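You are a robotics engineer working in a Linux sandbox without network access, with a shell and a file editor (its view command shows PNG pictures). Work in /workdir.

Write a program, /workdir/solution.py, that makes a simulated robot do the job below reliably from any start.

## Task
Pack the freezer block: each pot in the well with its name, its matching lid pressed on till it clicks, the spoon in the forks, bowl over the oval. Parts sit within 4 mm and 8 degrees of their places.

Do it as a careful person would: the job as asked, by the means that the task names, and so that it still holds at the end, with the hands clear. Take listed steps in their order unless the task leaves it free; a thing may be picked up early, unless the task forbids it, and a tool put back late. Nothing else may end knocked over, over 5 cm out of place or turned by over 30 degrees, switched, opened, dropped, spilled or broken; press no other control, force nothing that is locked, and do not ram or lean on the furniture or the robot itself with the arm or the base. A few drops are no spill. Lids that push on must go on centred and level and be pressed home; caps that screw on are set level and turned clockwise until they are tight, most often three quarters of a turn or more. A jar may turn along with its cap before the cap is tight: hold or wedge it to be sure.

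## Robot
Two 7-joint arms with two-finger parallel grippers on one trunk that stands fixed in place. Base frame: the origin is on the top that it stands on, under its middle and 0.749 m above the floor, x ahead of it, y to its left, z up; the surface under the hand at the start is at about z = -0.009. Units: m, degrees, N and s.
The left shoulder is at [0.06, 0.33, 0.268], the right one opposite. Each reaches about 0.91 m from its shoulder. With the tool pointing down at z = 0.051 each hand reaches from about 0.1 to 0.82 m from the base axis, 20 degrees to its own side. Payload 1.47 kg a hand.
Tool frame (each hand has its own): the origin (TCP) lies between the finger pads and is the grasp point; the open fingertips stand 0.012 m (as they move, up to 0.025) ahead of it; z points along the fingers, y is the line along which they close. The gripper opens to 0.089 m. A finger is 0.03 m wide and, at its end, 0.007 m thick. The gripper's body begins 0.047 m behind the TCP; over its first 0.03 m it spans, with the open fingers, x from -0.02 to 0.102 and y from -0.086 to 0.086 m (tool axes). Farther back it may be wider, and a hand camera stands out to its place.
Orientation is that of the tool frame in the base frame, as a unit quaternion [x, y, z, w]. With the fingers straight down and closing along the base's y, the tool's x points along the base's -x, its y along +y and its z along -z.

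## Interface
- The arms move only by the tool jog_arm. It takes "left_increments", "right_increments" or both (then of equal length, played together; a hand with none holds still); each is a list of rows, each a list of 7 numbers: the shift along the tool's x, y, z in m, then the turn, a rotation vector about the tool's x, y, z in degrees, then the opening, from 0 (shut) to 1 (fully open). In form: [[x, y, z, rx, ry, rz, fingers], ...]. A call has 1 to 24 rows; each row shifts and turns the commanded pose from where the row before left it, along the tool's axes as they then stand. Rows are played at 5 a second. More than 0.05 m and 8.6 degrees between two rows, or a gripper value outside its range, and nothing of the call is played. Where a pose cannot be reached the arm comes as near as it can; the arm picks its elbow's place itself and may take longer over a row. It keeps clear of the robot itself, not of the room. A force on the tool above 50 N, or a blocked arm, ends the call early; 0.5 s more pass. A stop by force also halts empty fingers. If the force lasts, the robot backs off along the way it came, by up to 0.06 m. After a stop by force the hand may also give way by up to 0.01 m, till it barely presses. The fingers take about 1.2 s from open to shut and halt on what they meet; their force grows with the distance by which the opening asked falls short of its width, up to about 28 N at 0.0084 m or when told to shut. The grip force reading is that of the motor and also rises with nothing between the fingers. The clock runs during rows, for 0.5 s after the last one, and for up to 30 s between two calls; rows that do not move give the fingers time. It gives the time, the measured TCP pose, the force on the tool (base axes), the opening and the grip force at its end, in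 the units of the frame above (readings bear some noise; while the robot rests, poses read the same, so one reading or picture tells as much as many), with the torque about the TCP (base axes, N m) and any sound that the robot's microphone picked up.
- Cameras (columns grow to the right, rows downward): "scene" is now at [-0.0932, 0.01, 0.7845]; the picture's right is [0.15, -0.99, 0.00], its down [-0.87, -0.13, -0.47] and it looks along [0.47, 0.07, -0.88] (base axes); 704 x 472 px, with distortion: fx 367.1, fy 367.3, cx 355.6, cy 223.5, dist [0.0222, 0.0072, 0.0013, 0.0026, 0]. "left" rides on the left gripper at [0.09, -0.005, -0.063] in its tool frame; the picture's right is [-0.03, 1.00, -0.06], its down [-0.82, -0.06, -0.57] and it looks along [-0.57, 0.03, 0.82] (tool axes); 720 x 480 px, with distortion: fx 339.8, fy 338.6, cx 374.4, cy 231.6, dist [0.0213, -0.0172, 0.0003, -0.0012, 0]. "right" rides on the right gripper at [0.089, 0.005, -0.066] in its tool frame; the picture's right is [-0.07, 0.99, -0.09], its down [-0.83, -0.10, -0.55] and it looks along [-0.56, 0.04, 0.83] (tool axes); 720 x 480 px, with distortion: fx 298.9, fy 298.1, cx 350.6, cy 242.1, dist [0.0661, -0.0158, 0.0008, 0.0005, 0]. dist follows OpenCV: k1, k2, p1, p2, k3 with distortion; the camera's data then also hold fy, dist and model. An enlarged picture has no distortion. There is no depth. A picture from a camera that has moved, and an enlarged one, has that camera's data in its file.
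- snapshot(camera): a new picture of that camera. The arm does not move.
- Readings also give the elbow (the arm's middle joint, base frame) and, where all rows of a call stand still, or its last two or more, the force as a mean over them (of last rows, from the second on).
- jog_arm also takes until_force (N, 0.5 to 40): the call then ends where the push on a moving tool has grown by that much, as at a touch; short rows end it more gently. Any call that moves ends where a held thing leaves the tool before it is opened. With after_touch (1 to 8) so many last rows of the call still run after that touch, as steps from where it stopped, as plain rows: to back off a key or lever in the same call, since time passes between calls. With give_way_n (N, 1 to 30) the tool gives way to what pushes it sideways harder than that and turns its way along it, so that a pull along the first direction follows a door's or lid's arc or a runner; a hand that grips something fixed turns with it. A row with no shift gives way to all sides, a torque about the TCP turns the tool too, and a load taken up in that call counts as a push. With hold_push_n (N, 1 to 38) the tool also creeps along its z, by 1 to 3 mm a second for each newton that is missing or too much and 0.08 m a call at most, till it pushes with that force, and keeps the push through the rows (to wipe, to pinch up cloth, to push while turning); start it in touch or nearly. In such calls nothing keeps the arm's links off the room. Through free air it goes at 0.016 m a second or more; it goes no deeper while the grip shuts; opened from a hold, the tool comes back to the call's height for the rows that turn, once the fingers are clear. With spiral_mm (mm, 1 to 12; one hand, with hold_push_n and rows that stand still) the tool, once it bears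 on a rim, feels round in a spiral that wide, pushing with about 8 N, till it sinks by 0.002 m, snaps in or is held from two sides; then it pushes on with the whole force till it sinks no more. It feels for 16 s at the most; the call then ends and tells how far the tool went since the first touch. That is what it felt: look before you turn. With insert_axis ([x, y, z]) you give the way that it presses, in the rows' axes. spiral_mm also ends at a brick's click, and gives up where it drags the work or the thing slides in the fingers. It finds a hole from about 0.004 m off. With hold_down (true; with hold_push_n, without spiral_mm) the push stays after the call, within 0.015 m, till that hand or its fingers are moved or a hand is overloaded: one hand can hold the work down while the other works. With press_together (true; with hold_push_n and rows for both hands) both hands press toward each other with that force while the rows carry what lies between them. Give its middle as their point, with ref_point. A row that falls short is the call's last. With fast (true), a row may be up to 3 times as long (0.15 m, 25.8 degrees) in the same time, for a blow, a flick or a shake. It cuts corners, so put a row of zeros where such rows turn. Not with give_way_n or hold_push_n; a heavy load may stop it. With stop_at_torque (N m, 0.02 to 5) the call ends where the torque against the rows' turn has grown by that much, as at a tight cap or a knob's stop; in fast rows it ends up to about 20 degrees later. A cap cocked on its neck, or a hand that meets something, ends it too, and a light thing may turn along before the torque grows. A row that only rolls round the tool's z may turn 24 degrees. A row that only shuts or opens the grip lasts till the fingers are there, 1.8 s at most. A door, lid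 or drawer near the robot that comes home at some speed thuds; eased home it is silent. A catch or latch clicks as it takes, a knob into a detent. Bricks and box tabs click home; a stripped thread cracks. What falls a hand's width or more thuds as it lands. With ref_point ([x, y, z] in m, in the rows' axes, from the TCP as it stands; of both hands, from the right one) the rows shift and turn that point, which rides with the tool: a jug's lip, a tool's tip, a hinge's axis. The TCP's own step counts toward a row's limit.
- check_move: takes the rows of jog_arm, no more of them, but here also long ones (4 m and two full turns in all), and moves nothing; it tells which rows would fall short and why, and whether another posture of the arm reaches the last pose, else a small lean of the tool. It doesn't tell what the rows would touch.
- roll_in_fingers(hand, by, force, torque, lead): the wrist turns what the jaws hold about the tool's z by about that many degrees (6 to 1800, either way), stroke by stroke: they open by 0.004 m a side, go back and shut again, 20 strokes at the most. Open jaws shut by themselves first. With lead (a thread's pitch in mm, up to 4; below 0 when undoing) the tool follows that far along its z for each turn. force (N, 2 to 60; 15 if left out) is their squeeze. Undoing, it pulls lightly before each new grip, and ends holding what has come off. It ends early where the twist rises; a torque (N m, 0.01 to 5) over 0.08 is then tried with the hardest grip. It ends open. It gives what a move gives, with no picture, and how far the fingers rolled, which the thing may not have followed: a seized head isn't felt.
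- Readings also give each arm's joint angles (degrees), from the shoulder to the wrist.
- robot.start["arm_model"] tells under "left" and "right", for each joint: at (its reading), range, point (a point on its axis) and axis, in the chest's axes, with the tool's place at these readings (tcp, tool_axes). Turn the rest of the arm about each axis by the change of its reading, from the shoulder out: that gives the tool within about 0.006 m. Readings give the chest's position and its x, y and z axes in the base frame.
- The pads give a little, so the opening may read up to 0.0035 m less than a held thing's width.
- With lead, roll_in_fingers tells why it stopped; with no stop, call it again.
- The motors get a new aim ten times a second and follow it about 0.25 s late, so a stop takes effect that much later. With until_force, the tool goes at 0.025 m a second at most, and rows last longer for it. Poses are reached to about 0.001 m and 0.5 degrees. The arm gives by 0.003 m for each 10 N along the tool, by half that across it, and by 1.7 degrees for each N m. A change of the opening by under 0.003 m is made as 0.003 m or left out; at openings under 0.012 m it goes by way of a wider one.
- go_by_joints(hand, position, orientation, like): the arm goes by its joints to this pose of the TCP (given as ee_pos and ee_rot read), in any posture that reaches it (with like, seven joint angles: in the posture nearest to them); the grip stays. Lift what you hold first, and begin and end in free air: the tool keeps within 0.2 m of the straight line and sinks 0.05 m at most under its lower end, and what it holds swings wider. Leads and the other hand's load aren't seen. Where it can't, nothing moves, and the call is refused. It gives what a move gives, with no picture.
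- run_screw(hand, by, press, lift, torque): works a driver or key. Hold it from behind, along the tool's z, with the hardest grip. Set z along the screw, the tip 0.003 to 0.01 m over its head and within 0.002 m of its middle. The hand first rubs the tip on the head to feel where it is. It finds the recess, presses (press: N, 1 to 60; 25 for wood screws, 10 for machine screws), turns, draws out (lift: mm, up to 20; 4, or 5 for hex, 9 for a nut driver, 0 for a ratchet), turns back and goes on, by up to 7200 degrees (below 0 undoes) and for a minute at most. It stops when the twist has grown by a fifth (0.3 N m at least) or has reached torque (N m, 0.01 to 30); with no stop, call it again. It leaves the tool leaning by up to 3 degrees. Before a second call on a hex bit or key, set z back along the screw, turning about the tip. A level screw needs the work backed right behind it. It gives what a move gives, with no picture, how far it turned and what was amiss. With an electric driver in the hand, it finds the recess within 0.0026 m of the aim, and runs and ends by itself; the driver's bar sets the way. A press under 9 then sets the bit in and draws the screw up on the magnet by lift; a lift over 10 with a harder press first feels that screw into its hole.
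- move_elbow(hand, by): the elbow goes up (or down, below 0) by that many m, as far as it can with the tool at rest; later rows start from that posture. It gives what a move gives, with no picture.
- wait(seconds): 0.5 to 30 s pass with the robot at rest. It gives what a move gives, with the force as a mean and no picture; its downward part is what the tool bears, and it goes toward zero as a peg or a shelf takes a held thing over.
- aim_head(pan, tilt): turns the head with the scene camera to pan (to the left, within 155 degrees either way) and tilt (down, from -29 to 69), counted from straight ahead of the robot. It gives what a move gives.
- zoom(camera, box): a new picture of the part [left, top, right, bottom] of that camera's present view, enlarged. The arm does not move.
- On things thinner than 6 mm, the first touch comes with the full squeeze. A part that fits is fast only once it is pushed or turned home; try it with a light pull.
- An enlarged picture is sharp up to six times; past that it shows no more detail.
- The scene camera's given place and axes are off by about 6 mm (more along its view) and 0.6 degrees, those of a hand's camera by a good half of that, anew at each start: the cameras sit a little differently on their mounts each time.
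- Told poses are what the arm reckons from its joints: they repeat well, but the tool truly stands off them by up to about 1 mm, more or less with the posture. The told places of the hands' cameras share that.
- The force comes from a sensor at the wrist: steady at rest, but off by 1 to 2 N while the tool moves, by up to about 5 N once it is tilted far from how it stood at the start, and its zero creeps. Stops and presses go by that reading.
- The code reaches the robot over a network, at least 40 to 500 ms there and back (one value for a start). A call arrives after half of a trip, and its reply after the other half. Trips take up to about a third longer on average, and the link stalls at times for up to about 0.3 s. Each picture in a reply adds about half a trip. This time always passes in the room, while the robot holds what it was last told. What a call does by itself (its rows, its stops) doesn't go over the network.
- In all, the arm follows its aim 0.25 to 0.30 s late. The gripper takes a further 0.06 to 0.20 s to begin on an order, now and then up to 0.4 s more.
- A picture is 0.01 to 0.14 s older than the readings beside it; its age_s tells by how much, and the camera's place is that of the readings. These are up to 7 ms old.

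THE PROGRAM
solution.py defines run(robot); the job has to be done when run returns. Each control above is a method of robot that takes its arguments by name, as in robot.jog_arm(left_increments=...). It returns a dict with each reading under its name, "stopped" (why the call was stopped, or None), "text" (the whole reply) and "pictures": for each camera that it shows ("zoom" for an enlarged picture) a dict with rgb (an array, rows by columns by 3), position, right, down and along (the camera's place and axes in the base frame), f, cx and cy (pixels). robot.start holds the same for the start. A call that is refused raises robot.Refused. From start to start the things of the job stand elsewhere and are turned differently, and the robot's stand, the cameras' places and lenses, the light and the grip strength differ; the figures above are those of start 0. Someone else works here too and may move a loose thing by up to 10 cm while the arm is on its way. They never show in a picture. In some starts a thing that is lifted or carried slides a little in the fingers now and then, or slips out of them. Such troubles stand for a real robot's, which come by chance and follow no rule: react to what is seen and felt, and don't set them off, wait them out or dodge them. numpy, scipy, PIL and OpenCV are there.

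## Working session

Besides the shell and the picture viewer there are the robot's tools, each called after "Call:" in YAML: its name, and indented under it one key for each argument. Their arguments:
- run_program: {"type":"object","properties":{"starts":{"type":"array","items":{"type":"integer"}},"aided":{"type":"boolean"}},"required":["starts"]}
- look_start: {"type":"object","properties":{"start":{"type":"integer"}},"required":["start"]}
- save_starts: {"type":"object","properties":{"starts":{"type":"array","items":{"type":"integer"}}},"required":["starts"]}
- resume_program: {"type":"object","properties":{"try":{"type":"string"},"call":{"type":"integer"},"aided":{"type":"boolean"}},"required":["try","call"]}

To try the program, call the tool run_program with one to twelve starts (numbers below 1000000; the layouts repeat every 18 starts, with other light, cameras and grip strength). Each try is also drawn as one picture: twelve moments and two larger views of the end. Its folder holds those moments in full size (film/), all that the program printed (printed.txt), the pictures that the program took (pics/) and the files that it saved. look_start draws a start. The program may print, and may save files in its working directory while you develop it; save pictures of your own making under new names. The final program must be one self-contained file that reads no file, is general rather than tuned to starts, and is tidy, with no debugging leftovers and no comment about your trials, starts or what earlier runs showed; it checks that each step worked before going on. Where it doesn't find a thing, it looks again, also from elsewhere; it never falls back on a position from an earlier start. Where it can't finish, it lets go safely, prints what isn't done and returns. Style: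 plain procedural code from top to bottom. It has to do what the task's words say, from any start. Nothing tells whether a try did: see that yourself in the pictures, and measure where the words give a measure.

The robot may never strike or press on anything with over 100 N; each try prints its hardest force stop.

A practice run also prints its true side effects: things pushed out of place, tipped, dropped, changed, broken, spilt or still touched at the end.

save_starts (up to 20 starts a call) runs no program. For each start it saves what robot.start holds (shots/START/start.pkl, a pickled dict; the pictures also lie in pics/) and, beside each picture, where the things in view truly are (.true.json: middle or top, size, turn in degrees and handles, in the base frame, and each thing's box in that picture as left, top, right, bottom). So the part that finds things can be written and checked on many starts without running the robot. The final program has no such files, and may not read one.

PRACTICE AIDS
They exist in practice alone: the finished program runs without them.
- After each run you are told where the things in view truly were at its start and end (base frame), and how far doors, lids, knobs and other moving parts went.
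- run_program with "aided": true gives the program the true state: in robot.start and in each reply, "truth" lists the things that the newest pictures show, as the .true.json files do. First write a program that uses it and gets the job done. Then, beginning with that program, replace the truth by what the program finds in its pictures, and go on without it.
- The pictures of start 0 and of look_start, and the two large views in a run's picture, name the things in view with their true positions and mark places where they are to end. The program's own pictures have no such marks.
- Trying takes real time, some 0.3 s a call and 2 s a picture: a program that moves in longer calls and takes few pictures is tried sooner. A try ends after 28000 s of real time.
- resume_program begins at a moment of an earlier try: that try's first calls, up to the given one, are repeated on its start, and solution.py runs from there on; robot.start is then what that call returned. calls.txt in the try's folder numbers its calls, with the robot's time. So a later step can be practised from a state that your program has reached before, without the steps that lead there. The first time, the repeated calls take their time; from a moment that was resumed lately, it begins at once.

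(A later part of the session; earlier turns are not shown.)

```bash
cd /workdir && sed -n 330,699p p1.py
```

```text
    for yaw, scale in product(yaws, np.arange(0.88, 1.15, 0.02)):
        offsets = apply(pose(turn=(0, 0, yaw)), marks * scale)[:, :2] / CELL
        middles = (peaks[:, None] - offsets[:len(WELLS)]).reshape(-1, 2)
        wells, on, off = np.split((middles[:, None] + offsets)[..., ::-1], (len(WELLS), -len(border)), 1)
        scores = (3 * sample(rings, wells).clip(0, 0.3).mean(1)
                  + (sample(white, on) - sample(white, off)).mean(1))
        if scores.max() > best[0]:
            middle = middles[scores.argmax()] * CELL + MAP_CORNER
            best = (scores.max(), pose((*middle, height), (0, 0, yaw)), scale)
    return best[1:]


def ring_edges(view, covered, block, scale, reach):
    """Pixels on the rings' outer edges, the well of each, and how many could have been seen."""
    spokes = np.tile(lathe((1000, 0)), (len(WELLS), 1))
    wells = np.repeat(np.arange(len(WELLS)), len(spokes) // len(WELLS))
    step, pad = 0.1 * MM, 17
    radii = RING_EDGE * scale + np.arange(-reach - pad * step, reach + pad * step, step)
    points = WELLS[wells, None] * scale + spokes[:, None] * radii[:, None]
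    pixels = project(view, apply(block, points))
    rgb = ndimage.gaussian_filter1d(sample(view.rgb, pixels), 3, axis=1)
    pale, saturation, blocked = rgb.min(-1), abs(chroma_of(rgb)), sample(covered, pixels, 1) > 0
    rows = np.arange(len(wells))
    edge = np.gradient(pale, axis=1)[:, pad:-pad].argmax(1) + pad
    inner, outer = (rows, edge - pad), (rows, edge + pad)
    free = ~blocked[inner] & ~blocked[outer]
    good = free & (pale[outer] > 1.15 * pale[inner]) & (saturation[inner] > saturation[outer] + 0.02)
    return SimpleNamespace(pixels=pixels[rows, edge][good], wells=wells[good], free=free.sum(),
                           colours=chroma_of(rgb[inner])[good])


def ring_errors(view, edges, block, scale):
    """How far each edge pixel lies off its ring, in mm."""
    points = apply(inv(block), back_project(view, edges.pixels, block[2, 3]))
    return (norm(points - WELLS[edges.wells] * scale, axis=1) - RING_EDGE * scale) / MM


def refine_block(w, view, block, scale, reaches):
    """The block's pose and ring edges from a first guess, or None if the rings are not there."""
    others = [points for thing in located(w) for points in pieces_of(w, thing)]
    above = [np.maximum(points, (-9, -9, block[2, 3])) for points in others]
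    covered = np.maximum(view.hidden, silhouette(view, above, 1.5 * MM))
    change = np.zeros(4)

    def changed(x):
        return block @ pose(x[:3] * MM, (0, 0, x[3]))

    for reach in reaches:
        edges = ring_edges(view, covered, changed(change), scale, reach * MM)
        if len(edges.wells) < 20:
            return None
        change = least_squares(lambda x: np.r_[ring_errors(view, edges, changed(x), scale), x / 4],
                               change, loss="cauchy", f_scale=reach / 5).x
    close = abs(ring_errors(view, edges, changed(change), scale)) < 0.8
    return (changed(change), edges) if close.sum() > max(20, 0.45 * edges.free) else None


def spot_block(w, view):
    """The block's pose, scale and ring edges in one picture, wherever it stands, or None."""
    guess, scale = search_block(view, w.block)
    found = refine_block(w, view, guess, scale, (8, 5, 3, 2, 2))
    if found is None:
        return None
    block, edges = found
    stretch = (guess[2, 3] - view.pose[2, 3]) / (block[2, 3] - view.pose[2, 3])
    block[:3, 3] = view.pose[:3, 3] + (block[:3, 3] - view.pose[:3, 3]) * stretch
    return block, scale * stretch, edges


def adjust_cameras(w, sightings):
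    """Solve for the block's pose and scale and the cameras' mounts; gives the sightings that agree."""
    block, cameras = w.block, list(w.mount)
    spread = np.concatenate([np.repeat((6, 0.6) if c == "scene" else (4, 0.4), 3) for c in cameras])

    def errors(x):
        w.block, w.scale = block @ pose(x[:3] * MM, (0, 0, x[3])), x[4] / 100
        for camera, offset in zip(cameras, x[5:].reshape(-1, 6)):
            w.mount[camera] = pose(offset[:3] * MM, offset[3:])
        for view, _ in sightings:
            view.pose = view.told @ w.mount[view.camera]
        rings = [ring_errors(view, edges, w.block, w.scale) for view, edges in sightings]
        return np.r_[np.arctan(np.concatenate(rings)), 2 * x[5:] / spread]

    start = np.r_[0, 0, 0, 0, 100 * w.scale, np.zeros(len(spread))]
    errors(least_squares(errors, start).x)
    w.table = w.block[2, 3] - BLOCK_HEIGHT * w.scale
    return [seen for seen in sightings if np.median(abs(ring_errors(*seen, w.block, w.scale))) < 2]


def name_wells(w, sightings):
    """Match each food with the well whose ring has its colour."""
    wells = np.concatenate([edges.wells for _, edges in sightings])
    colours = np.concatenate([edges.colours for _, edges in sightings])
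    seen = [median_colour(colours[wells == index]) for index in range(len(WELLS))]
    costs = np.nan_to_num([[colour_cost(colour, name) for colour in seen] for name in FOODS])
    w.wells = dict(zip(FOODS, WELLS[linear_sum_assignment(costs)[1]]))


# ------------------------------------------------------------------------- finding the parts

def colour_mask(rgb, tint):
    """The share of each pixel that this colour covers, also where it fades smoothly into glare."""
    ratio = chroma_of(rgb) / tint
    same_hue = np.clip((0.095 - abs(ratio.imag * tint)) / 0.03, 0, 1)
    strong = np.clip((ratio.real - 0.35) / 0.25, 0, 1) * np.clip((2.1 - ratio.real) / 0.3, 0, 1)
    plain = same_hue * strong > 0.5
    amount = (rgb ** 2.2 @ PRIMARIES / tint).real
    smooth = norm(np.gradient(np.log(rgb.mean(-1) + 5)), axis=0) < 5.5 / len(rgb)
    pale = smooth & (same_hue > 0.5) & (ratio.real > 0.1) & (amount > np.median([0, *amount[plain]]) / 2)
    core = ndimage.binary_propagation(grown(np.float32(~plain), 3) == 0, mask=pale) | plain
    core = 1 - grown(np.float32(~core), 3)
    level = blurred(amount * core, 2.5) / (blurred(core, 2.5) + 1e-9) + 1e-9
    return np.maximum(core, same_hue * np.where(grown(core, 6), np.clip(amount / level, 0, 1), strong))


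def cut_patch(w, view, thing, place, margin, size):
    """A small square view of the thing: +1 where its colour shows and -1 on a white handle."""
    radius = norm(np.vstack(pieces_of(w, thing, np.eye(4))), axis=1).max() + margin
    ray = apply(inv(view.pose), place[:3, 3])
    turn = Rotation.align_vectors([ray], [(0, 0, 1)])[0].as_rotvec(degrees=True)
    patch = SimpleNamespace(pose=view.pose @ pose(turn=turn), centre=(size - 1) / 2,
                            focal=size / 2 * norm(ray) / radius)
    fine = (np.dstack(np.meshgrid(*[np.arange(3 * size)] * 2)) - 1) / 3
    rays = np.dstack([(fine - patch.centre) / patch.focal, np.ones(fine.shape[:2])])
    pixels = project(view, apply(patch.pose, rays))
    rgb = blurred(sample(view.rgb, pixels), 0.8)

    alike = [name for name in COLOURS if abs(np.angle(COLOURS[name] / thing.tint, deg=True)) < 16]
    others = [points for other in located(w) for points in pieces_of(w, other) if other is not thing
              and (other.colour in alike or gap_between(other.pose, view.pose) < norm(ray))]
    unknown = sample(np.maximum(view.hidden, silhouette(view, others, 1.5 * MM)), pixels, 1)
    on_block = apply(inv(w.block), back_project(view, pixels, w.block[2, 3])) / w.scale
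    for name in w.wells.keys() & alike:
        unknown[abs(norm(on_block - w.wells[name], axis=-1) - RING_MIDDLE) < 4 * MM] = 1

    chroma, middle = chroma_of(rgb), norm(rays[..., :2], axis=-1) * norm(ray) < radius - margin
    own = middle & (unknown == 0) & resembles(chroma, thing.tint)
    target = colour_mask(rgb, median_colour(chroma[own]) if own.any() else thing.tint)
    dark = np.zeros_like(target)
    if thing.kind == "spoon":
        bright = rgb.min(-1)
        ground = ndimage.grey_opening(np.where(unknown > 0, 255, bright), int(size * 0.05 / radius))
        block = apply(w.block, np.vstack([BLOCK_TOP, BLOCK_TOP - (0, 0, BLOCK_HEIGHT)]) * w.scale)
        dark = (1 - sample(silhouette(view, [block], 4 * MM), pixels)) * (ground < 0.5 * bright.max())
        target -= np.clip((bright / (ground + 4) - 1.5) / 0.4, 0, 1) * (abs(chroma) < 0.07) * dark
    patch.target, patch.weight, patch.dark = (
        cv2.resize(np.float32(image), (size, size), interpolation=cv2.INTER_AREA).ravel()
        for image in (target, 1 - unknown, dark))
    patch.pixels = fine[1::3, 1::3].reshape(-1, 2)
    return patch


def render(w, patch, thing, place, softness):
    """What the patch would show with the thing at this place."""
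    pieces = pieces_of(w, thing, place)
    if norm((apply(inv(w.block), place[:3, 3]) - WELLS * w.scale)[:, :2], axis=1).min() < 0.015:
        pieces = [np.maximum(points, (-9, -9, w.block[2, 3] - 2 * MM)) for points in pieces]
    image = np.zeros(len(patch.pixels))
    paints = [{"colour": 1, "label": 0, "white": -patch.dark}[p] for _, p in SHAPES[thing.kind]]
    for index in np.argsort([-norm(points.mean(0) - patch.pose[:3, 3]) for points in pieces]):
        corners = project(patch, pieces[index])
        corners = corners[cv2.convexHull(np.float32(corners), returnPoints=False).ravel()]
        normals = (np.roll(corners, -1, 0) - corners)[:, ::-1] * (1, -1)
        normals /= norm(normals, axis=1, keepdims=True) + 1e-12
        outside = (normals @ patch.pixels.T - (normals * corners).sum(1)[:, None]).max(0)
        image += (paints[index] - image) * np.clip(0.5 - outside / softness, 0, 1)
    return image


def mismatch(w, patch, thing, place):
    return (render(w, patch, thing, place, 2) - patch.target) ** 2 @ patch.weight


def fit_pose(w, thing, views, place, freedoms, stiffness=0.02):
    """Move the thing along the freedoms (rows: mm and degrees) until its outline fits the views.

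    Gives the pose and the misfit, which is the share of the thing's area that does not agree.
    """
    change = np.zeros(len(freedoms))

    def changed(x):
        twist = x @ freedoms
        return pose(place[:3, 3] + twist[:3] * MM, twist[3:]) @ pose(-place[:3, 3]) @ place

    def errors(x):
        images = [(render(w, patch, thing, changed(x), softness) - patch.target) * patch.weight
                  for patch in patches]
        return np.concatenate(images + [stiffness * x])

    for margin, size, softness in ((0.018, 32, 2.5), (0.007, 64, 1.3)):
        size += size // 2 * (thing.kind == "spoon")
        patches = [cut_patch(w, view, thing, changed(change), margin, size) for view in views]
        change = least_squares(errors, change, x_scale=4, ftol=2e-4, max_nfev=20).x
    wrong = area = 5
    for patch in patches:
        image = render(w, patch, thing, changed(change), softness)
        near = grown(abs(image).reshape(size, size), size / 12).ravel()
        wrong += (abs(image - patch.target) * near) @ patch.weight
        area += abs(image) @ patch.weight
    return changed(change), wrong / area


SLIDING, ANY_WAY = np.eye(6)[[0, 1, 5]], np.diag([1, 1, 1, 3, 3, 3])


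def fit_on_table(w, thing, view, pixel):
    """The upright pose on the table that best explains the coloured spot at this pixel."""
    heights = np.vstack(pieces_of(w, thing, np.eye(4)))[:, 2]
    middle = w.table - heights.min()
    point = (*back_project(view, pixel, middle + 0.7 * heights.max())[:2], middle)
    place = pose(point)
    if thing.kind == "spoon":
        patch = cut_patch(w, view, thing, place, 0.06, 80)
        place = min((pose(point, (0, 0, yaw)) @ pose(-BOWL * w.scale) for yaw in range(0, 360, 5)),
                    key=lambda guess: mismatch(w, patch, thing, guess))
    return fit_pose(w, thing, [view], place, SLIDING)


def chroma_inside(w, view, thing):
    return chroma_of(view.rgb[silhouette(view, pieces_of(w, thing), 0) > view.hidden])


def stray_colour(w, view, known, centres, radius):
    """A mask of the colour near the centres that the known things don't account for."""
    chroma = chroma_of(view.rgb)
    mask = (abs(chroma) > 0.1) & (abs(np.angle(chroma / COLOURS["teal"], deg=True)) > 48)
    pieces = [points for thing in known for points in pieces_of(w, thing)]
    mask &= np.maximum(view.hidden, silhouette(view, pieces, 6 * MM)) == 0
    points = back_project(view, np.argwhere(mask)[:, ::-1], w.table)
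    mask[mask] = norm((points[:, None] - centres)[..., :2], axis=-1).min(1) < radius
    return np.uint8(mask)


def take_spot(w, view, mask):
    """Take the thickest spot out of the mask and give its pixel; None if only slivers are left."""
    thickness = cv2.distanceTransform(np.pad(mask, 1), cv2.DIST_L2, 5)[1:-1, 1:-1]
    _, radius, _, pixel = cv2.minMaxLoc(thickness)
    depth = apply(inv(view.pose), back_project(view, pixel, w.table))[2]
    cv2.circle(mask, pixel, int(1.5 * radius + 1), 0, -1)
    return np.array(pixel) if radius * depth / view.focal[0] > 6 * MM and radius > 1.9 else None


def conclude(w, seen, views):
    """Give a sighting the kind that fits best, and its colour where glare dulls that least."""
    seen.kind = min(seen.fits, key=lambda kind: seen.fits[kind][1])
    seen.pose, seen.misfit = seen.fits[seen.kind]
    inside = np.concatenate([chroma_inside(w, view, seen) for view in views])
    inside = inside[(abs(inside) > 0.1) & (abs(np.angle(inside / seen.tint, deg=True)) < 20)]
    if len(inside):
        seen.tint = median_colour(inside[abs(inside) >= np.percentile(abs(inside), 60)])


def sight_things(w, view, mask):
    """Describe each stray coloured spot: its colour, and how well each kind of part fits it."""
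    sightings = []
    for _ in range(30):
        pixel = take_spot(w, view, mask)
        if pixel is None:
            break
        point = back_project(view, pixel, w.table + 0.02)
        core, around = (chroma_of(sample(view.rgb, project(view, point + lathe((r, 0)))[None]))
                        for r in (4, 60))
        tint = median_colour(core)
        if np.median(abs(around)) > 0.08 or min(colour_cost(tint, name) for name in COLOURS) > 16:
            continue
        close = look_closer(w, view, point, 0.15) if view.camera == "scene" else view
        seen = SimpleNamespace(tint=tint, fits={}, camera=view.camera, checked=False)
        for seen.kind in ("pot", "lid") + ("spoon",) * int(colour_cost(tint, "pink") < 9):
            seen.fits[seen.kind] = fit_on_table(w, seen, close, project(close, point))
        conclude(w, seen, [close])
        mask[silhouette(view, pieces_of(w, seen), 6 * MM) > 0] = 0
        sightings.append(seen)
    return sightings


def shows(w, view, thing):
    """Whether the thing's colour is seen where the thing is believed to be."""
    chroma = chroma_inside(w, view, thing)
    return np.sum(abs(chroma - thing.tint) < 0.6 * abs(thing.tint)) > 0.12 * len(chroma)


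def note_table_edges(w, view):
    """Count, for each outward direction and distance, the dark-to-light edge along that line."""
    grid = np.moveaxis(np.mgrid[-1.2:1.2:0.005, -1.2:1.2:0.005, 0:1][..., 0], 0, -1)
    pixels = project(view, grid + (0, 0, w.table))
    visible = grown(sample(view.hidden, pixels, 1), 6) == 0
    light = blurred(np.log(sample(view.rgb.mean(-1), pixels) + 5), 1.5)
    near = light[visible & (norm(grid - (0.25, 0, 0), axis=-1) < 0.3)]
    if len(near):
        slope, darkest = np.gradient(light), -grown(-light, 4)
        edge = visible & (norm(slope, axis=0) > 0.04) & (darkest < np.percentile(near, 30) + 0.6)
        points, normals = grid[edge][:, :2], azimuth(slope)[edge]
        for angle, counts in enumerate(w.edge_counts):
            distances = points[abs(wrap(normals - angle)) < 10] @ direction(angle)
            counts += np.histogram(distances, EDGE_BINS)[0]


def place_walls(w):
    """Fit the table's four edges; a wall may stand at any but the one behind the robot."""
    on_table = [*SHOULDERS.values(), np.zeros(3)]
    on_table += [thing.pose[:3, 3] for thing in located(w) if not thing.tumbled]
    least = (direction(np.arange(360)) @ np.array(on_table)[:, :2].T).max(1, keepdims=True)
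    counts = (w.edge_counts + 1) * (EDGE_BINS[:-1] > least + 0.03)
    first = counts.max(1).reshape(4, 90).sum(0).argmax()
    angles = sorted(range(first, 360, 90), key=lambda angle: abs(wrap(angle)))[:3]
    w.walls = direction(angles), EDGE_BINS[counts[angles].argmax(1)]


def overhang(w, points):
    """How far the points stand out past the edges at which there may be a wall."""
    normals, distances = w.walls
    return (points[..., :2] @ normals.T - distances).max(-1)


def note_bare_table(w, view):
    """Add to the map of where the table is known to go on, free of anything large."""
    pixels = project(view, map_points(w.table))
    visible = sample(view.hidden, pixels, 1) == 0
    if not (visible & w.bare).any():
        return
    brightness = blurred(sample(view.rgb.max(-1), pixels), 3)
    level = np.percentile(brightness[visible & w.bare], 25)
    alike = np.uint8(visible & (brightness < 1.6 * level))
    regions = ndimage.label(grown(1 - grown(1 - alike, 8), 8) | w.bare)[0]
    joined = np.uint8(np.isin(regions, np.unique(regions[w.bare])))
    w.bare = (grown(1 - grown(joined, 22), 22) == 0) & (overhang(w, map_points(0)) < 0)


def match_things(things, sightings, handicaps=0):
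    """Pairs of a thing and the sighting that has its colour and outline, near its place if it had one."""
    costs = np.full((len(things), len(sightings)), np.inf)
    for (row, thing), (column, seen) in product(enumerate(things), enumerate(sightings)):
        if thing.kind in seen.fits and (thing.pose is None or gap_between(thing.pose, seen.pose) < 0.115):
            misfit = seen.fits[thing.kind][1]
            outline = 30 * np.tanh(2 * misfit) + 8 * np.log(misfit / seen.misfit)
            costs[row, column] = colour_cost(seen.tint, thing.colour) + outline
    costs = np.minimum(costs + np.reshape(handicaps, (-1, 1)), 40)
    return [(things[row], sightings[column]) for row, column in zip(*linear_sum_assignment(costs))
            if costs[row, column] < 40]


def notice_moves(w, view):
    """Give their new places to parts that have left the old ones; True if there were any."""
    gone = [thing for thing in located(w) if not thing.held and not shows(w, view, thing)]
    if not gone:
        return False
    mask = stray_colour(w, view, located(w), [thing.pose[:3, 3] for thing in gone], 0.15)
    out_of_view = [8 * (len(chroma_inside(w, view, thing)) == 0) for thing in gone]
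    moves = [(thing, seen) for thing, seen in match_things(gone, sight_things(w, view, mask), out_of_view)
             if seen.kind == thing.kind and seen.misfit < CLEAR_FIT]
    for thing, seen in moves:
        thing.pose, thing.packed = seen.pose, False
    return bool(moves)


def follow_block(w, view):
    """Update the block's pose, and with it that of the packed parts; False if it is not seen."""
    found = refine_block(w, view, w.block, w.scale, (4, 2, 1.5))
    if found is None:
        found = spot_block(w, view)
        found = found and refine_block(w, view, found[0], w.scale, (3, 2, 1.5))
    if found is None or abs(found[0][2, 3] - w.block[2, 3]) > 0.01:
        return False
    block = found[0]
    block[:3, 3] = back_project(view, project(view, block[:3, 3]), w.block[2, 3])
    for thing in located(w):
        if thing.packed:
            thing.pose = block @ inv(w.block) @ thing.pose
    w.block = block
    return True
```

```bash
cd /workdir && cat p2.py
```

```text
# ------------------------------------------------------------------------------------ moving

def polar_of(hand, tool):
    """A tool pose as its arm sees it: the wrist's bearing and distance, height, twist and tilt."""
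    wrist = apply(tool, WRIST) - SHOULDERS[hand]
    heading = azimuth(tool[:, 1]) + 90
    tilt = turn_between(tool_pose((0, 0, 0), heading), tool)
    return np.r_[azimuth(wrist), norm(wrist[:2]), tool[2, 3], wrap(heading - azimuth(wrist)), tilt]


def from_polar(hand, bearing, distance, height, twist, *tilt):
    tool = tool_pose((0, 0, height), bearing + twist) @ pose(turn=tilt)
    tool[:2, 3] = (SHOULDERS[hand] - apply(tool, WRIST))[:2] + distance * direction(bearing)
    return tool


def posture(hand, tool):
    """Joint angles, elbow and wrist centre for a tool pose, with the arm in an upright plane."""
    flange, along = apply(tool, WRIST) - SHOULDERS[hand], tool[:3, 2]
    forearm = unit(flange * (1, 1, 0))
    for _ in range(8):
        across = unit(forearm - forearm @ along * along)
        wrist = flange - WRIST_OFFSET * across
        span = np.clip(norm(wrist), 0.1, UPPER_ARM + FOREARM - MM)
        outward, up = unit(wrist * (1, 1, 0)), np.array([0, 0, 1])
        upper = azimuth((wrist[2], wrist @ outward)) - np.degrees(
            np.arccos((UPPER_ARM ** 2 + span ** 2 - FOREARM ** 2) / (2 * UPPER_ARM * span)))
        elbow = UPPER_ARM * direction(upper) @ (up, outward)
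        lower = azimuth(np.array([up, outward]) @ (wrist - elbow)) + FOREARM_CRANK
        forearm = direction(lower) @ (up, outward)
    hinge = np.cross(across, along)
    joints = [-SIDE[hand] * azimuth(wrist), upper - UPPER_ARM_CRANK, 0, lower - upper + UPPER_ARM_CRANK,
              -SIDE[hand] * angle_about(-forearm, hinge, np.cross(up, outward)),
              angle_about(hinge, forearm, along), -SIDE[hand] * angle_about(along, across, tool[:3, 0])]
    return SimpleNamespace(joints=np.array(joints), span=norm(wrist),
                           elbow=SHOULDERS[hand] + elbow, wrist=SHOULDERS[hand] + wrist)


def blend(first, second, share):
    between = first @ pose(turn=share * turn_between(first, second))
    between[:3, 3] += share * (second - first)[:3, 3]
    return between


def rows_through(w, hand, poses):
    rows = [[*(inv(first) @ second)[:3, 3], *turn_between(first, second), w.opening[hand]]
            for first, second in zip(poses, poses[1:])]
    return {hand + "_increments": np.round(rows, 7).tolist()}


def in_reach(w, hand, path):
    picks = np.linspace(0, len(path) - 1, min(len(path), ROWS))
    poses = [w.aim[hand]] + [path[round(index)] for index in picks]
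    try:
        return "fall short" not in call(w, "check_move", **rows_through(w, hand, poses))["text"]
    except w.robot.Refused:
        return False


def move(w, hand, goals, step=0.048, **options):
    """Move in straight lines through the goals; True if the hand got there without a stop."""
    poses = [w.aim[hand]]
    for goal in goals:
        start = poses[-1]
        count = int(max(gap_between(start, goal) / step, norm(turn_between(start, goal)) / 8.5)) + 1
        poses += [blend(start, goal, (index + 1) / count) for index in range(count)]
    for first in range(0, len(poses) - 1, ROWS - 1):
        part = poses[first:first + ROWS]
        reply = call(w, "jog_arm", **rows_through(w, hand, part + part[-1:]), **options)
        off = gap_between(part[-1], measured(w, hand))
        trusted = off < 1.2 * MM and not reply["stopped"] and "give_way_n" not in options
        w.aim[hand] = blend(part[-1], measured(w, hand), 0.3 if trusted else 1)
        if reply["stopped"] or off > 0.012:
            return False
    return True


def set_fingers(w, hand, width):
    opening = float(np.clip(width / FULL_WIDTH, 0, 1))
    if opening != w.opening[hand]:
        w.opening[hand] = opening
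        move(w, hand, [w.aim[hand]])


def hover_over(w, tool, height=HOVER):
    """The pose straight above, at which the TCP stays this high however the wrist turns."""
    return raised(tool, w.table + height - apply(tool, WRIST)[2] - WRIST[2])


def rise(w, hand, height):
    """Go up until the hand hovers this high: straight, or else drawing away from the other arm."""
    away = unit((w.aim[hand][:3, 3] - SHOULDERS[OTHER[hand]]) * (1, 1, 0))
    goal = hover_over(w, w.aim[hand], height)
    return goal[2, 3] < w.aim[hand][2, 3] + 3 * MM or any(
        move(w, hand, [pose(aside * away) @ goal], step=0.025) for aside in (0, 0.04))


def kept_clear(hand, tool):
    """The pose drawn in or out until the wrist passes between the arm's foot and the head's pole."""
    bearing, distance, *rest = polar_of(hand, tool)
    aside = abs(bearing - azimuth(HEAD_POLE[3] - SHOULDERS[hand]))
    return from_polar(hand, bearing, np.clip(distance, 0.222, 0.228 + (aside / 45) ** 3), *rest)


def swing(w, hand, goal):
    """The way to the goal round the shoulder, above the table and clear of the head's stand."""
    ends = np.array([polar_of(hand, tool) for tool in (w.aim[hand], goal)])
    ends[0, 2] = max(ends[0, 2], w.table + HOVER)
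    bearing, _, _, _, *tilt = abs(ends[1] - ends[0])
    path = np.linspace(*ends, int(max(bearing / 10, norm(tilt) / 7.5)) + 2)[:-1]
    return [kept_clear(hand, from_polar(hand, *values)) for values in path] + [goal]


def swing_to(w, hand, goal):
    """Bring the empty hand through free air to the goal and set its arm upright."""
    path = swing(w, hand, goal)
    beyond = [overhang(w, apply(tool, np.vstack(HAND_BODY))).max() for tool in path]
    if max(beyond) > max(OVERHANG, beyond[0]) or not rise(w, hand, HOVER):
        return False
    for tool in path[:0:-6][::-1]:
        try:
            call(w, "go_by_joints", hand=hand, position=tool[:3, 3].tolist(),
                 orientation=Rotation.from_matrix(tool[:3, :3]).as_quat().tolist(),
                 like=posture(hand, tool).joints.tolist())
        except w.robot.Refused:
            return False
        w.aim[hand] = measured(w, hand) if w.reading["stopped"] else tool
        if w.reading["stopped"]:
            return False
    return norm(w.reading[hand + "_elbow"] - posture(hand, goal).elbow) < 0.06


def lookout(hand, bearing):
    """A high pose from which the hand's camera overlooks the table."""
    return from_polar(hand, SIDE[hand] * bearing, 0.24, 0.6, 0, 0, 22, 0)


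def park(w, hand):
    """Take the hand out of the way of the other arm and of the scene camera."""
    bearing = min(range(-60, 61, 10), key=lambda b: abs(b) / 30 + strain(w, hand, lookout(hand, b)))
    tool = lookout(hand, bearing)
    return gap_between(w.aim[hand], tool) < 0.07 or swing_to(w, hand, tool)


def park_both(w):
    for hand in sorted(SHOULDERS, key=lambda hand: w.aim[hand][2, 3]):
        park(w, hand)


def travel(w, hand, goal):
    park(w, OTHER[hand])
    return swing_to(w, hand, goal)


def overviews(w):
    """Pictures of the whole table from ever more places."""
    for bearing, camera in [*product([None], w.mount), *product((-65, 60, 120), SHOULDERS)]:
        if bearing is None:
            park_both(w)
        else:
            tool = lookout(camera, bearing)
            if wall_cost(w, camera, tool) > 5 or not travel(w, camera, tool):
                continue
        view = look(w, camera)
        note_bare_table(w, view)
        yield view


# ---------------------------------------------------------------------------------- planning

def ramp(value, easy, limit):
    """A cost that is 0 up to `easy` and 1 at `limit`, high just beyond that and then infinite."""
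    share = max(0, (value - easy) / (limit - easy))
    return share ** 2 if share <= 1 else 20 if share < 1.08 else np.inf


def wall_cost(w, hand, tool, arm=None):
    """A cost for an elbow or a hand that stands out where there may be a wall."""
    elbow = (arm or posture(hand, tool)).elbow
    beyond = overhang(w, elbow) + ARM_RADIUS, overhang(w, apply(tool, np.vstack(HAND_BODY))).max()
    return 5 * (max(0, *beyond) / OVERHANG) ** 2


def strain(w, hand, tool):
    """How awkward a tool pose is for the arm."""
    arm, flange = posture(hand, tool), apply(tool, WRIST)
    bearing, _, _, _, roll, bend, twist = arm.joints
    forearm = np.vstack([np.linspace(arm.elbow, arm.wrist, 6), flange])
    costs = (3 * ramp(arm.span, 0.24, 0.142), 3 * ramp(arm.span, 0.52, 0.635),
             ramp(norm((arm.wrist - SHOULDERS[hand])[:2]), 0.16, 0.11),
             2 * ramp(norm((flange - SHOULDERS[OTHER[hand]])[:2]), 0.25, 0.19),
             2 * ramp(norm(forearm[:, None] - HEAD_POLE, axis=-1).min(), 0.17, 0.105),
             ramp(abs(bearing), 90, 165), ramp(abs(roll), 30, 110), 2 * ramp(bend, 30, 10),
             2 * ramp(abs(twist), 0, 162), (180 - tilt_of(tool)) / 15)
    return sum(costs) + wall_cost(w, hand, tool, arm)


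def surface_points(pieces):
    """Points spread over convex pieces."""
    shares = np.linspace(0, 1, 9)[:, None, None, None]
    points = [(piece[::1 + len(piece) // 40, None] * shares + piece * (1 - shares)).reshape(-1, 3)
              for piece in pieces]
    points = np.vstack([*pieces, *points])
    return points[np.unique(np.round(points / 0.009), axis=0, return_index=True)[1]]


def hand_points(width, play):
    """Points of the whole hand, with the fingers at this width and opened by the play."""
    fingers = [np.vstack(pair) for pair in zip(gripper_pieces(width), gripper_pieces(width + play))]
    return np.vstack([*fingers, surface_points(fingers + HAND_BODY)])


def height_maps(w, *spared):
    """Heights of all that stands on the table, but for the spared parts, with growing margins."""
    solids = ROBOT_FEET + [apply(w.block, points * w.scale) for points in [BLOCK_TOP] + FORKS]
    for thing in located(w):
        if not any(thing is other for other in spared):
            solids.extend(pieces_of(w, thing))
    maps = [np.full(MAP_SIZE, w.table, np.float32)]
    for points in sorted(solids, key=lambda points: points[:, 2].max()):
        fill(maps[0], np.transpose(cells_of(points)[::-1]), points[:, 2].max())
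    for radius in (1, 2, 2, 4):
        maps.append(grown(maps[-1], radius))
    return np.array(maps)


def room_for(w, thing):
    """The hand's shape, and the height maps that count for gripping, carrying and seating a thing."""
    def maps_at(place):
        under = [other for other in located(w) if norm((other.pose - place)[:2, 3]) < 0.012]
        return height_maps(w, thing, *under)

    return SimpleNamespace(body=hand_points(GRIP_WIDTH[thing.kind] * w.scale, w.play),
                           gripping=maps_at(thing.pose), carrying=height_maps(w, thing),
                           seating=maps_at(seat_of(w, thing)))


def overlap(maps, points):
    """How far the points would have to be raised to clear each map."""
    return (maps[(..., *cells_of(points))] - points[:, 2]).max(-1)


def pose_cost(w, maps, body, hand, tool):
    """The arm's strain, plus a cost for a hand that is near things or over unknown ground."""
    cost = strain(w, hand, tool)
    if cost < np.inf:
        points = apply(tool, body)
        cost += np.where(overlap(maps, points) > 0, (np.inf, 40, 5, 2, 0.7), 0).sum()
        cost += 6 * np.sqrt(1 - w.bare[cells_of(points)].mean())
    return cost


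def best_few(options, count):
    """The cheapest of these (cost, tool pose, ...) that differ from each other."""
    chosen = []
    for option in sorted(options, key=lambda option: option[0]):
        if option[0] == np.inf or len(chosen) == count:
            break
        if all(norm(turn_between(option[1], other[1])) > 35 or gap_between(option[1], other[1]) > 0.06
               for other in chosen):
            chosen.append(option)
    return chosen


def grasps_of(w, room, thing, lean):
    """Tool poses that close across the thing's axis; in a tight spot, off centre or askew."""
    axis = thing.pose[:3, 0 if thing.kind == "spoon" else 2]
    headings = range(0, 360, 10) if norm(axis[:2]) < 0.12 else azimuth(axis) + np.array([0, 180])
    skews = (0, -20, 20) if thing.kind == "lid" and len(headings) == 2 else (0,)
    shift = 0 if thing.kind == "pot" else np.clip(0.4 * lean, -10, 10)
    ways = list(product(skews, (9, 3), (shift, -11, 11), [0]))
    if thing.kind == "spoon":
        ways = [(0, 9, shift, along) for along in sorted(range(-36, 37, 4), key=abs)]
    width = GRIP_WIDTH[thing.kind] * w.scale
    floor = np.vstack(pieces_of(w, thing))[:, 2].min() + 2 * MM
    finger, tip = gripper_pieces(width)[0], tip_length(width)
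    for heading in headings:
        for skew, depth, shift, along in ways:
            point = apply(thing.pose, GRIP_POINT[thing.kind] * w.scale + (along * MM, 0, 0))
            tool = tool_pose(point, heading + skew, lean) @ pose((shift * MM, 0, depth * MM - tip))
            tool = raised(tool, max(0, floor - apply(tool, finger)[:, 2].min()))
            between_pads = apply(inv(tool), point)[2] < tip
            if between_pads and overlap(room.gripping[0], apply(tool, room.body)) < 0:
                yield tool
                if overlap(room.gripping[1], apply(tool, room.body)) < 0:
                    break


def free_spot(w, room, hand, thing):
    """A place on the table, near the thing and the block, to set the thing down for a new grip."""
    points = map_points(w.table)
    space = ndimage.distance_transform_edt(w.bare & (room.carrying[0] < w.table + MM)) * CELL
    seat = seat_of(w, thing)
    cost = 30 * np.maximum(0, 0.1 + 0.02 * thing.tumbled - space)
    cost += sum(norm(points - place[:3, 3], axis=-1) for place in (thing.pose, seat))
    placer = min(SHOULDERS, key=lambda arm: abs(norm((seat[:3, 3] - SHOULDERS[arm])[:2]) - 0.43))
    for arm in {hand, placer}:
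        distance = norm((points - SHOULDERS[arm])[..., :2], axis=-1)
        from_other = norm((points - SHOULDERS[OTHER[arm]])[..., :2], axis=-1)
        cost += 30 * (np.maximum(0, abs(distance - 0.44) - 0.17) + np.maximum(0, 0.23 - from_other))
    return points[np.unravel_index(cost.argmin(), MAP_SIZE)]


def places_for(w, room, hand, thing, grasp, spot):
    """The best few (cost, tool pose, in the seat?) at which to let go of the grasped thing.

    A thing that lies on another face is set down upright, or as far turned that way as the
    wrist allows.
    """
    held, seat, seats, stops = inv(grasp) @ thing.pose, seat_of(w, thing), [], []
    for roll, yaw in product((0, -4, 4, -8, 8), [0]) if thing.kind == "spoon" else product([0], range(0, 360, 15)):
        tool = seat @ pose(turn=(roll, 0, yaw)) @ inv(held)
        cost = pose_cost(w, room.seating, room.body, hand, tool) + 6 * ramp(tilt_of(tool), 170, 146)
        twisting = abs(polar_of(hand, tool)[3] - polar_of(hand, grasp)[3])
        seats.append((cost + abs(roll) / 3 + twisting / 100, tool, True))
    axis = np.array([1, 0, 0]) if thing.kind == "spoon" else held[1, :3]
    slant = tilt_of(thing.pose)
    tilts = [0, round(slant, -1), *(tilt for tilt in PART_TURNS[thing.kind] if tilt < slant - 20)]
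    for yaw, tilt in product(range(0, 360, 30), {*tilts, *np.negative(tilts)}):
        place = pose(spot, (0, 0, azimuth(seat[:, 0]) + yaw)) @ pose(turn=tilt * axis)
        tool = raised(place, w.table - np.vstack(pieces_of(w, thing, place))[:, 2].min()) @ inv(held)
        fall = max(0, w.table + MM - apply(tool, room.body)[:, 2].min())
        cost = 10 + abs(tilt) / 4 + 8 * ramp(fall, 0, 0.022 if slant > 150 else 0.012)
        cost += 20 * thing.regrips + (thing.kind == "spoon") * abs(wrap(yaw)) / 60
        tool = raised(tool, fall)
        stops.append((cost + pose_cost(w, room.carrying, room.body, hand, tool), tool, False))
    return best_few(seats, 3) + best_few(stops, 3)


def low_route(w, room, hand, thing, start, goal):
    """Points on the table from start to goal, round what stands there and within the arm's reach."""
    points = map_points(w.table)[::5, ::5, :2]
    heights = room.carrying[2, ::5, ::5] - w.table
    cost = 1 + 200 * grown(heights, 7 if thing.kind == "spoon" else 5)
    cost += 60 * grown(heights * (heights > TALL), 10) + 10 * grown(np.float32(~w.bare[::5, ::5]), 5)
    gaps = np.dstack([norm(points - tool[:2, 3], axis=-1) + MM for tool in (start, goal)])
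    shoulder = SHOULDERS[hand][:2]
    leans = [polar_of(hand, tool)[1] - norm(tool[:2, 3] - shoulder) for tool in (goal, start)]
    reach = norm(points - shoulder, axis=-1) + gaps @ leans / gaps.sum(-1)
    bearings = azimuth((points - shoulder).T).T
    wrists = shoulder + reach[..., None] * direction(bearings)
    cost += 5e4 * (np.maximum(0, abs(reach - 0.45) - 0.2) ** 2 + (abs(bearings) > 160))
    for centre, radius in ((SHOULDERS[OTHER[hand]], 0.24), (HEAD_POLE[3], 0.145)):
        cost += 5e4 * np.maximum(0, radius - norm(wrists - centre[:2], axis=-1)) ** 2
    nodes = np.arange(cost.size).reshape(cost.shape)
    moves = [(0, 1), (1, 0), (1, 1), (1, -1), (1, 2), (2, 1), (1, -2), (2, -1)]
    here = np.tile(nodes[2:-2, 2:-2].ravel(), len(moves))
    offsets = np.repeat(moves, len(here) // len(moves), axis=0)
    there = here + offsets @ (cost.shape[1], 1)
    weights = (cost.flat[here] + cost.flat[there]) * norm(offsets, axis=1)
    first, last = gaps.reshape(-1, 2).argmin(0)
    graph = coo_matrix((weights, (here, there)), shape=(cost.size, cost.size))
    onward = dijkstra(graph, directed=False, indices=last, return_predecessors=True)[1]
    route = [first]
    while onward[route[-1]] >= 0:
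        route.append(onward[route[-1]])
    return np.vstack([start[:2, 3], points.reshape(-1, 2)[route[1:-1]], goal[:2, 3]])


def carry_path(w, room, hand, thing, start, goal):
    """A low way for the loaded hand to just above the goal, and its strain beyond that at its ends."""
    route = low_route(w, room, hand, thing, start, goal)
    along = np.r_[0, np.cumsum(norm(np.diff(route, axis=0), axis=1))]
    ends = polar_of(hand, start), polar_of(hand, goal)
    bearing, _, _, twist, *tilt = ends[1] - ends[0]
    load = np.vstack([room.body, surface_points(pieces_of(w, thing, inv(start) @ thing.pose))])
    path = []
    for share in np.linspace(0, 1, int(max(along[-1] / 0.022, norm([bearing + twist, *tilt]) / 8)) + 2):
        point = np.array([np.interp(share * along[-1], along, values) for values in route.T] + [0])
        polar = ends[0] + share * (ends[1] - ends[0])
        for _ in range(3):
            tool = from_polar(hand, *polar)
            tool[:3, 3] = point
            polar[:2] = polar_of(hand, tool)[:2]
        path.append(kept_clear(hand, tool) if 0 < share < 1 else tool)
    ground = np.where(room.carrying[3] > w.table + TALL, room.carrying[1], room.carrying[3])
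    needed = np.array([overlap(ground, apply(tool, load)) for tool in path]) + CARRY_GAP
    needed = ndimage.grey_dilation(needed, structure=np.array([-0.03, -0.015, 0, 0, 0, -0.015, -0.03]))
    path = [raised(tool, height) for tool, height in zip(path, needed)]
    worst = max(strain(w, hand, tool) for tool in path) if needed.max() < 0.2 else np.inf
    return path, max(0, worst - min(50, max(strain(w, hand, start), strain(w, hand, goal))))


def plan_pick(w, thing):
    """Bring the hand that can best take the thing on its way above it; gives hand and grasp."""
    room, plans = room_for(w, thing), []
    for hand in SHOULDERS:
        spot = free_spot(w, room, hand, thing)
        for lean in LEANS:
            grasps = [(pose_cost(w, room.gripping, room.body, hand, tool)
                       + sum(norm(turn_between(tool, tried)) < 25 for tried in thing.tried) ** 2, tool)
                      for tool in grasps_of(w, room, thing, lean)]
            for cost, grasp in best_few(grasps, 2):
                cost += max(wall_cost(w, hand, tool) for tool in swing(w, hand, hover_over(w, grasp))[1:])
                plans += [SimpleNamespace(cost=cost + more, hand=hand, grasp=grasp, goal=goal, path=None)
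                          for more, goal, _ in places_for(w, room, hand, thing, grasp, spot)]
    while plans:
        plan = min(plans, key=lambda plan: plan.cost)
        if plan.cost == np.inf:
            break
        if plan.path is None:
            plan.path, more = carry_path(w, room, plan.hand, thing, plan.grasp, plan.goal)
            plan.cost += more
        elif not travel(w, plan.hand, hover_over(w, plan.grasp)):
            plans = [other for other in plans if other.grasp is not plan.grasp]
        elif in_reach(w, plan.hand, [plan.grasp, *plan.path, plan.goal]):
            return plan.hand, plan.grasp
        else:
            plan.cost = np.inf
    return None


def views_round(w, hand, point, angles):
    """Pictures of the point from those (twist, lean, distance) that the hand can take up."""
    maps, body = height_maps(w), hand_points(FULL_WIDTH, 0)
    for twist, lean, distance in angles:
        tool = tool_pose(point, azimuth(point - SHOULDERS[hand]) + twist, lean)
        bearing, reach, *rest = polar_of(hand, tool @ pose((-0.01, 0, -distance)))
        tool = from_polar(hand, bearing, np.clip(reach, 0.24, 0.58), *rest)
        aimed = unit(apply(inv(tool), point) - CAMERA) @ CAMERA_AXIS > 0.92
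        in_sight = overlap(maps[2], np.linspace(apply(tool, CAMERA), point, 20)[:-5]) < 0
        fits = pose_cost(w, maps, body, hand, tool) < 40 and wall_cost(w, hand, tool) < 10
        if aimed and in_sight and fits and travel(w, hand, tool):
            set_fingers(w, hand, FULL_WIDTH)
            yield look(w, hand)


def close_views(w, point):
    """Up to three pictures of the point from different sides, by whichever hands can take them."""
    hands = sorted(SHOULDERS, key=lambda hand: abs(norm((point - SHOULDERS[hand])[:2]) - 0.42))
    rounds = (views_round(w, hand, point, product((-twist, 0, twist), [lean], [0.165]))
              for twist, lean in ((115, -8), (70, 22), (50, -25), (30, 40)) for hand in hands)
    return list(islice(chain.from_iterable(rounds), 3))
```

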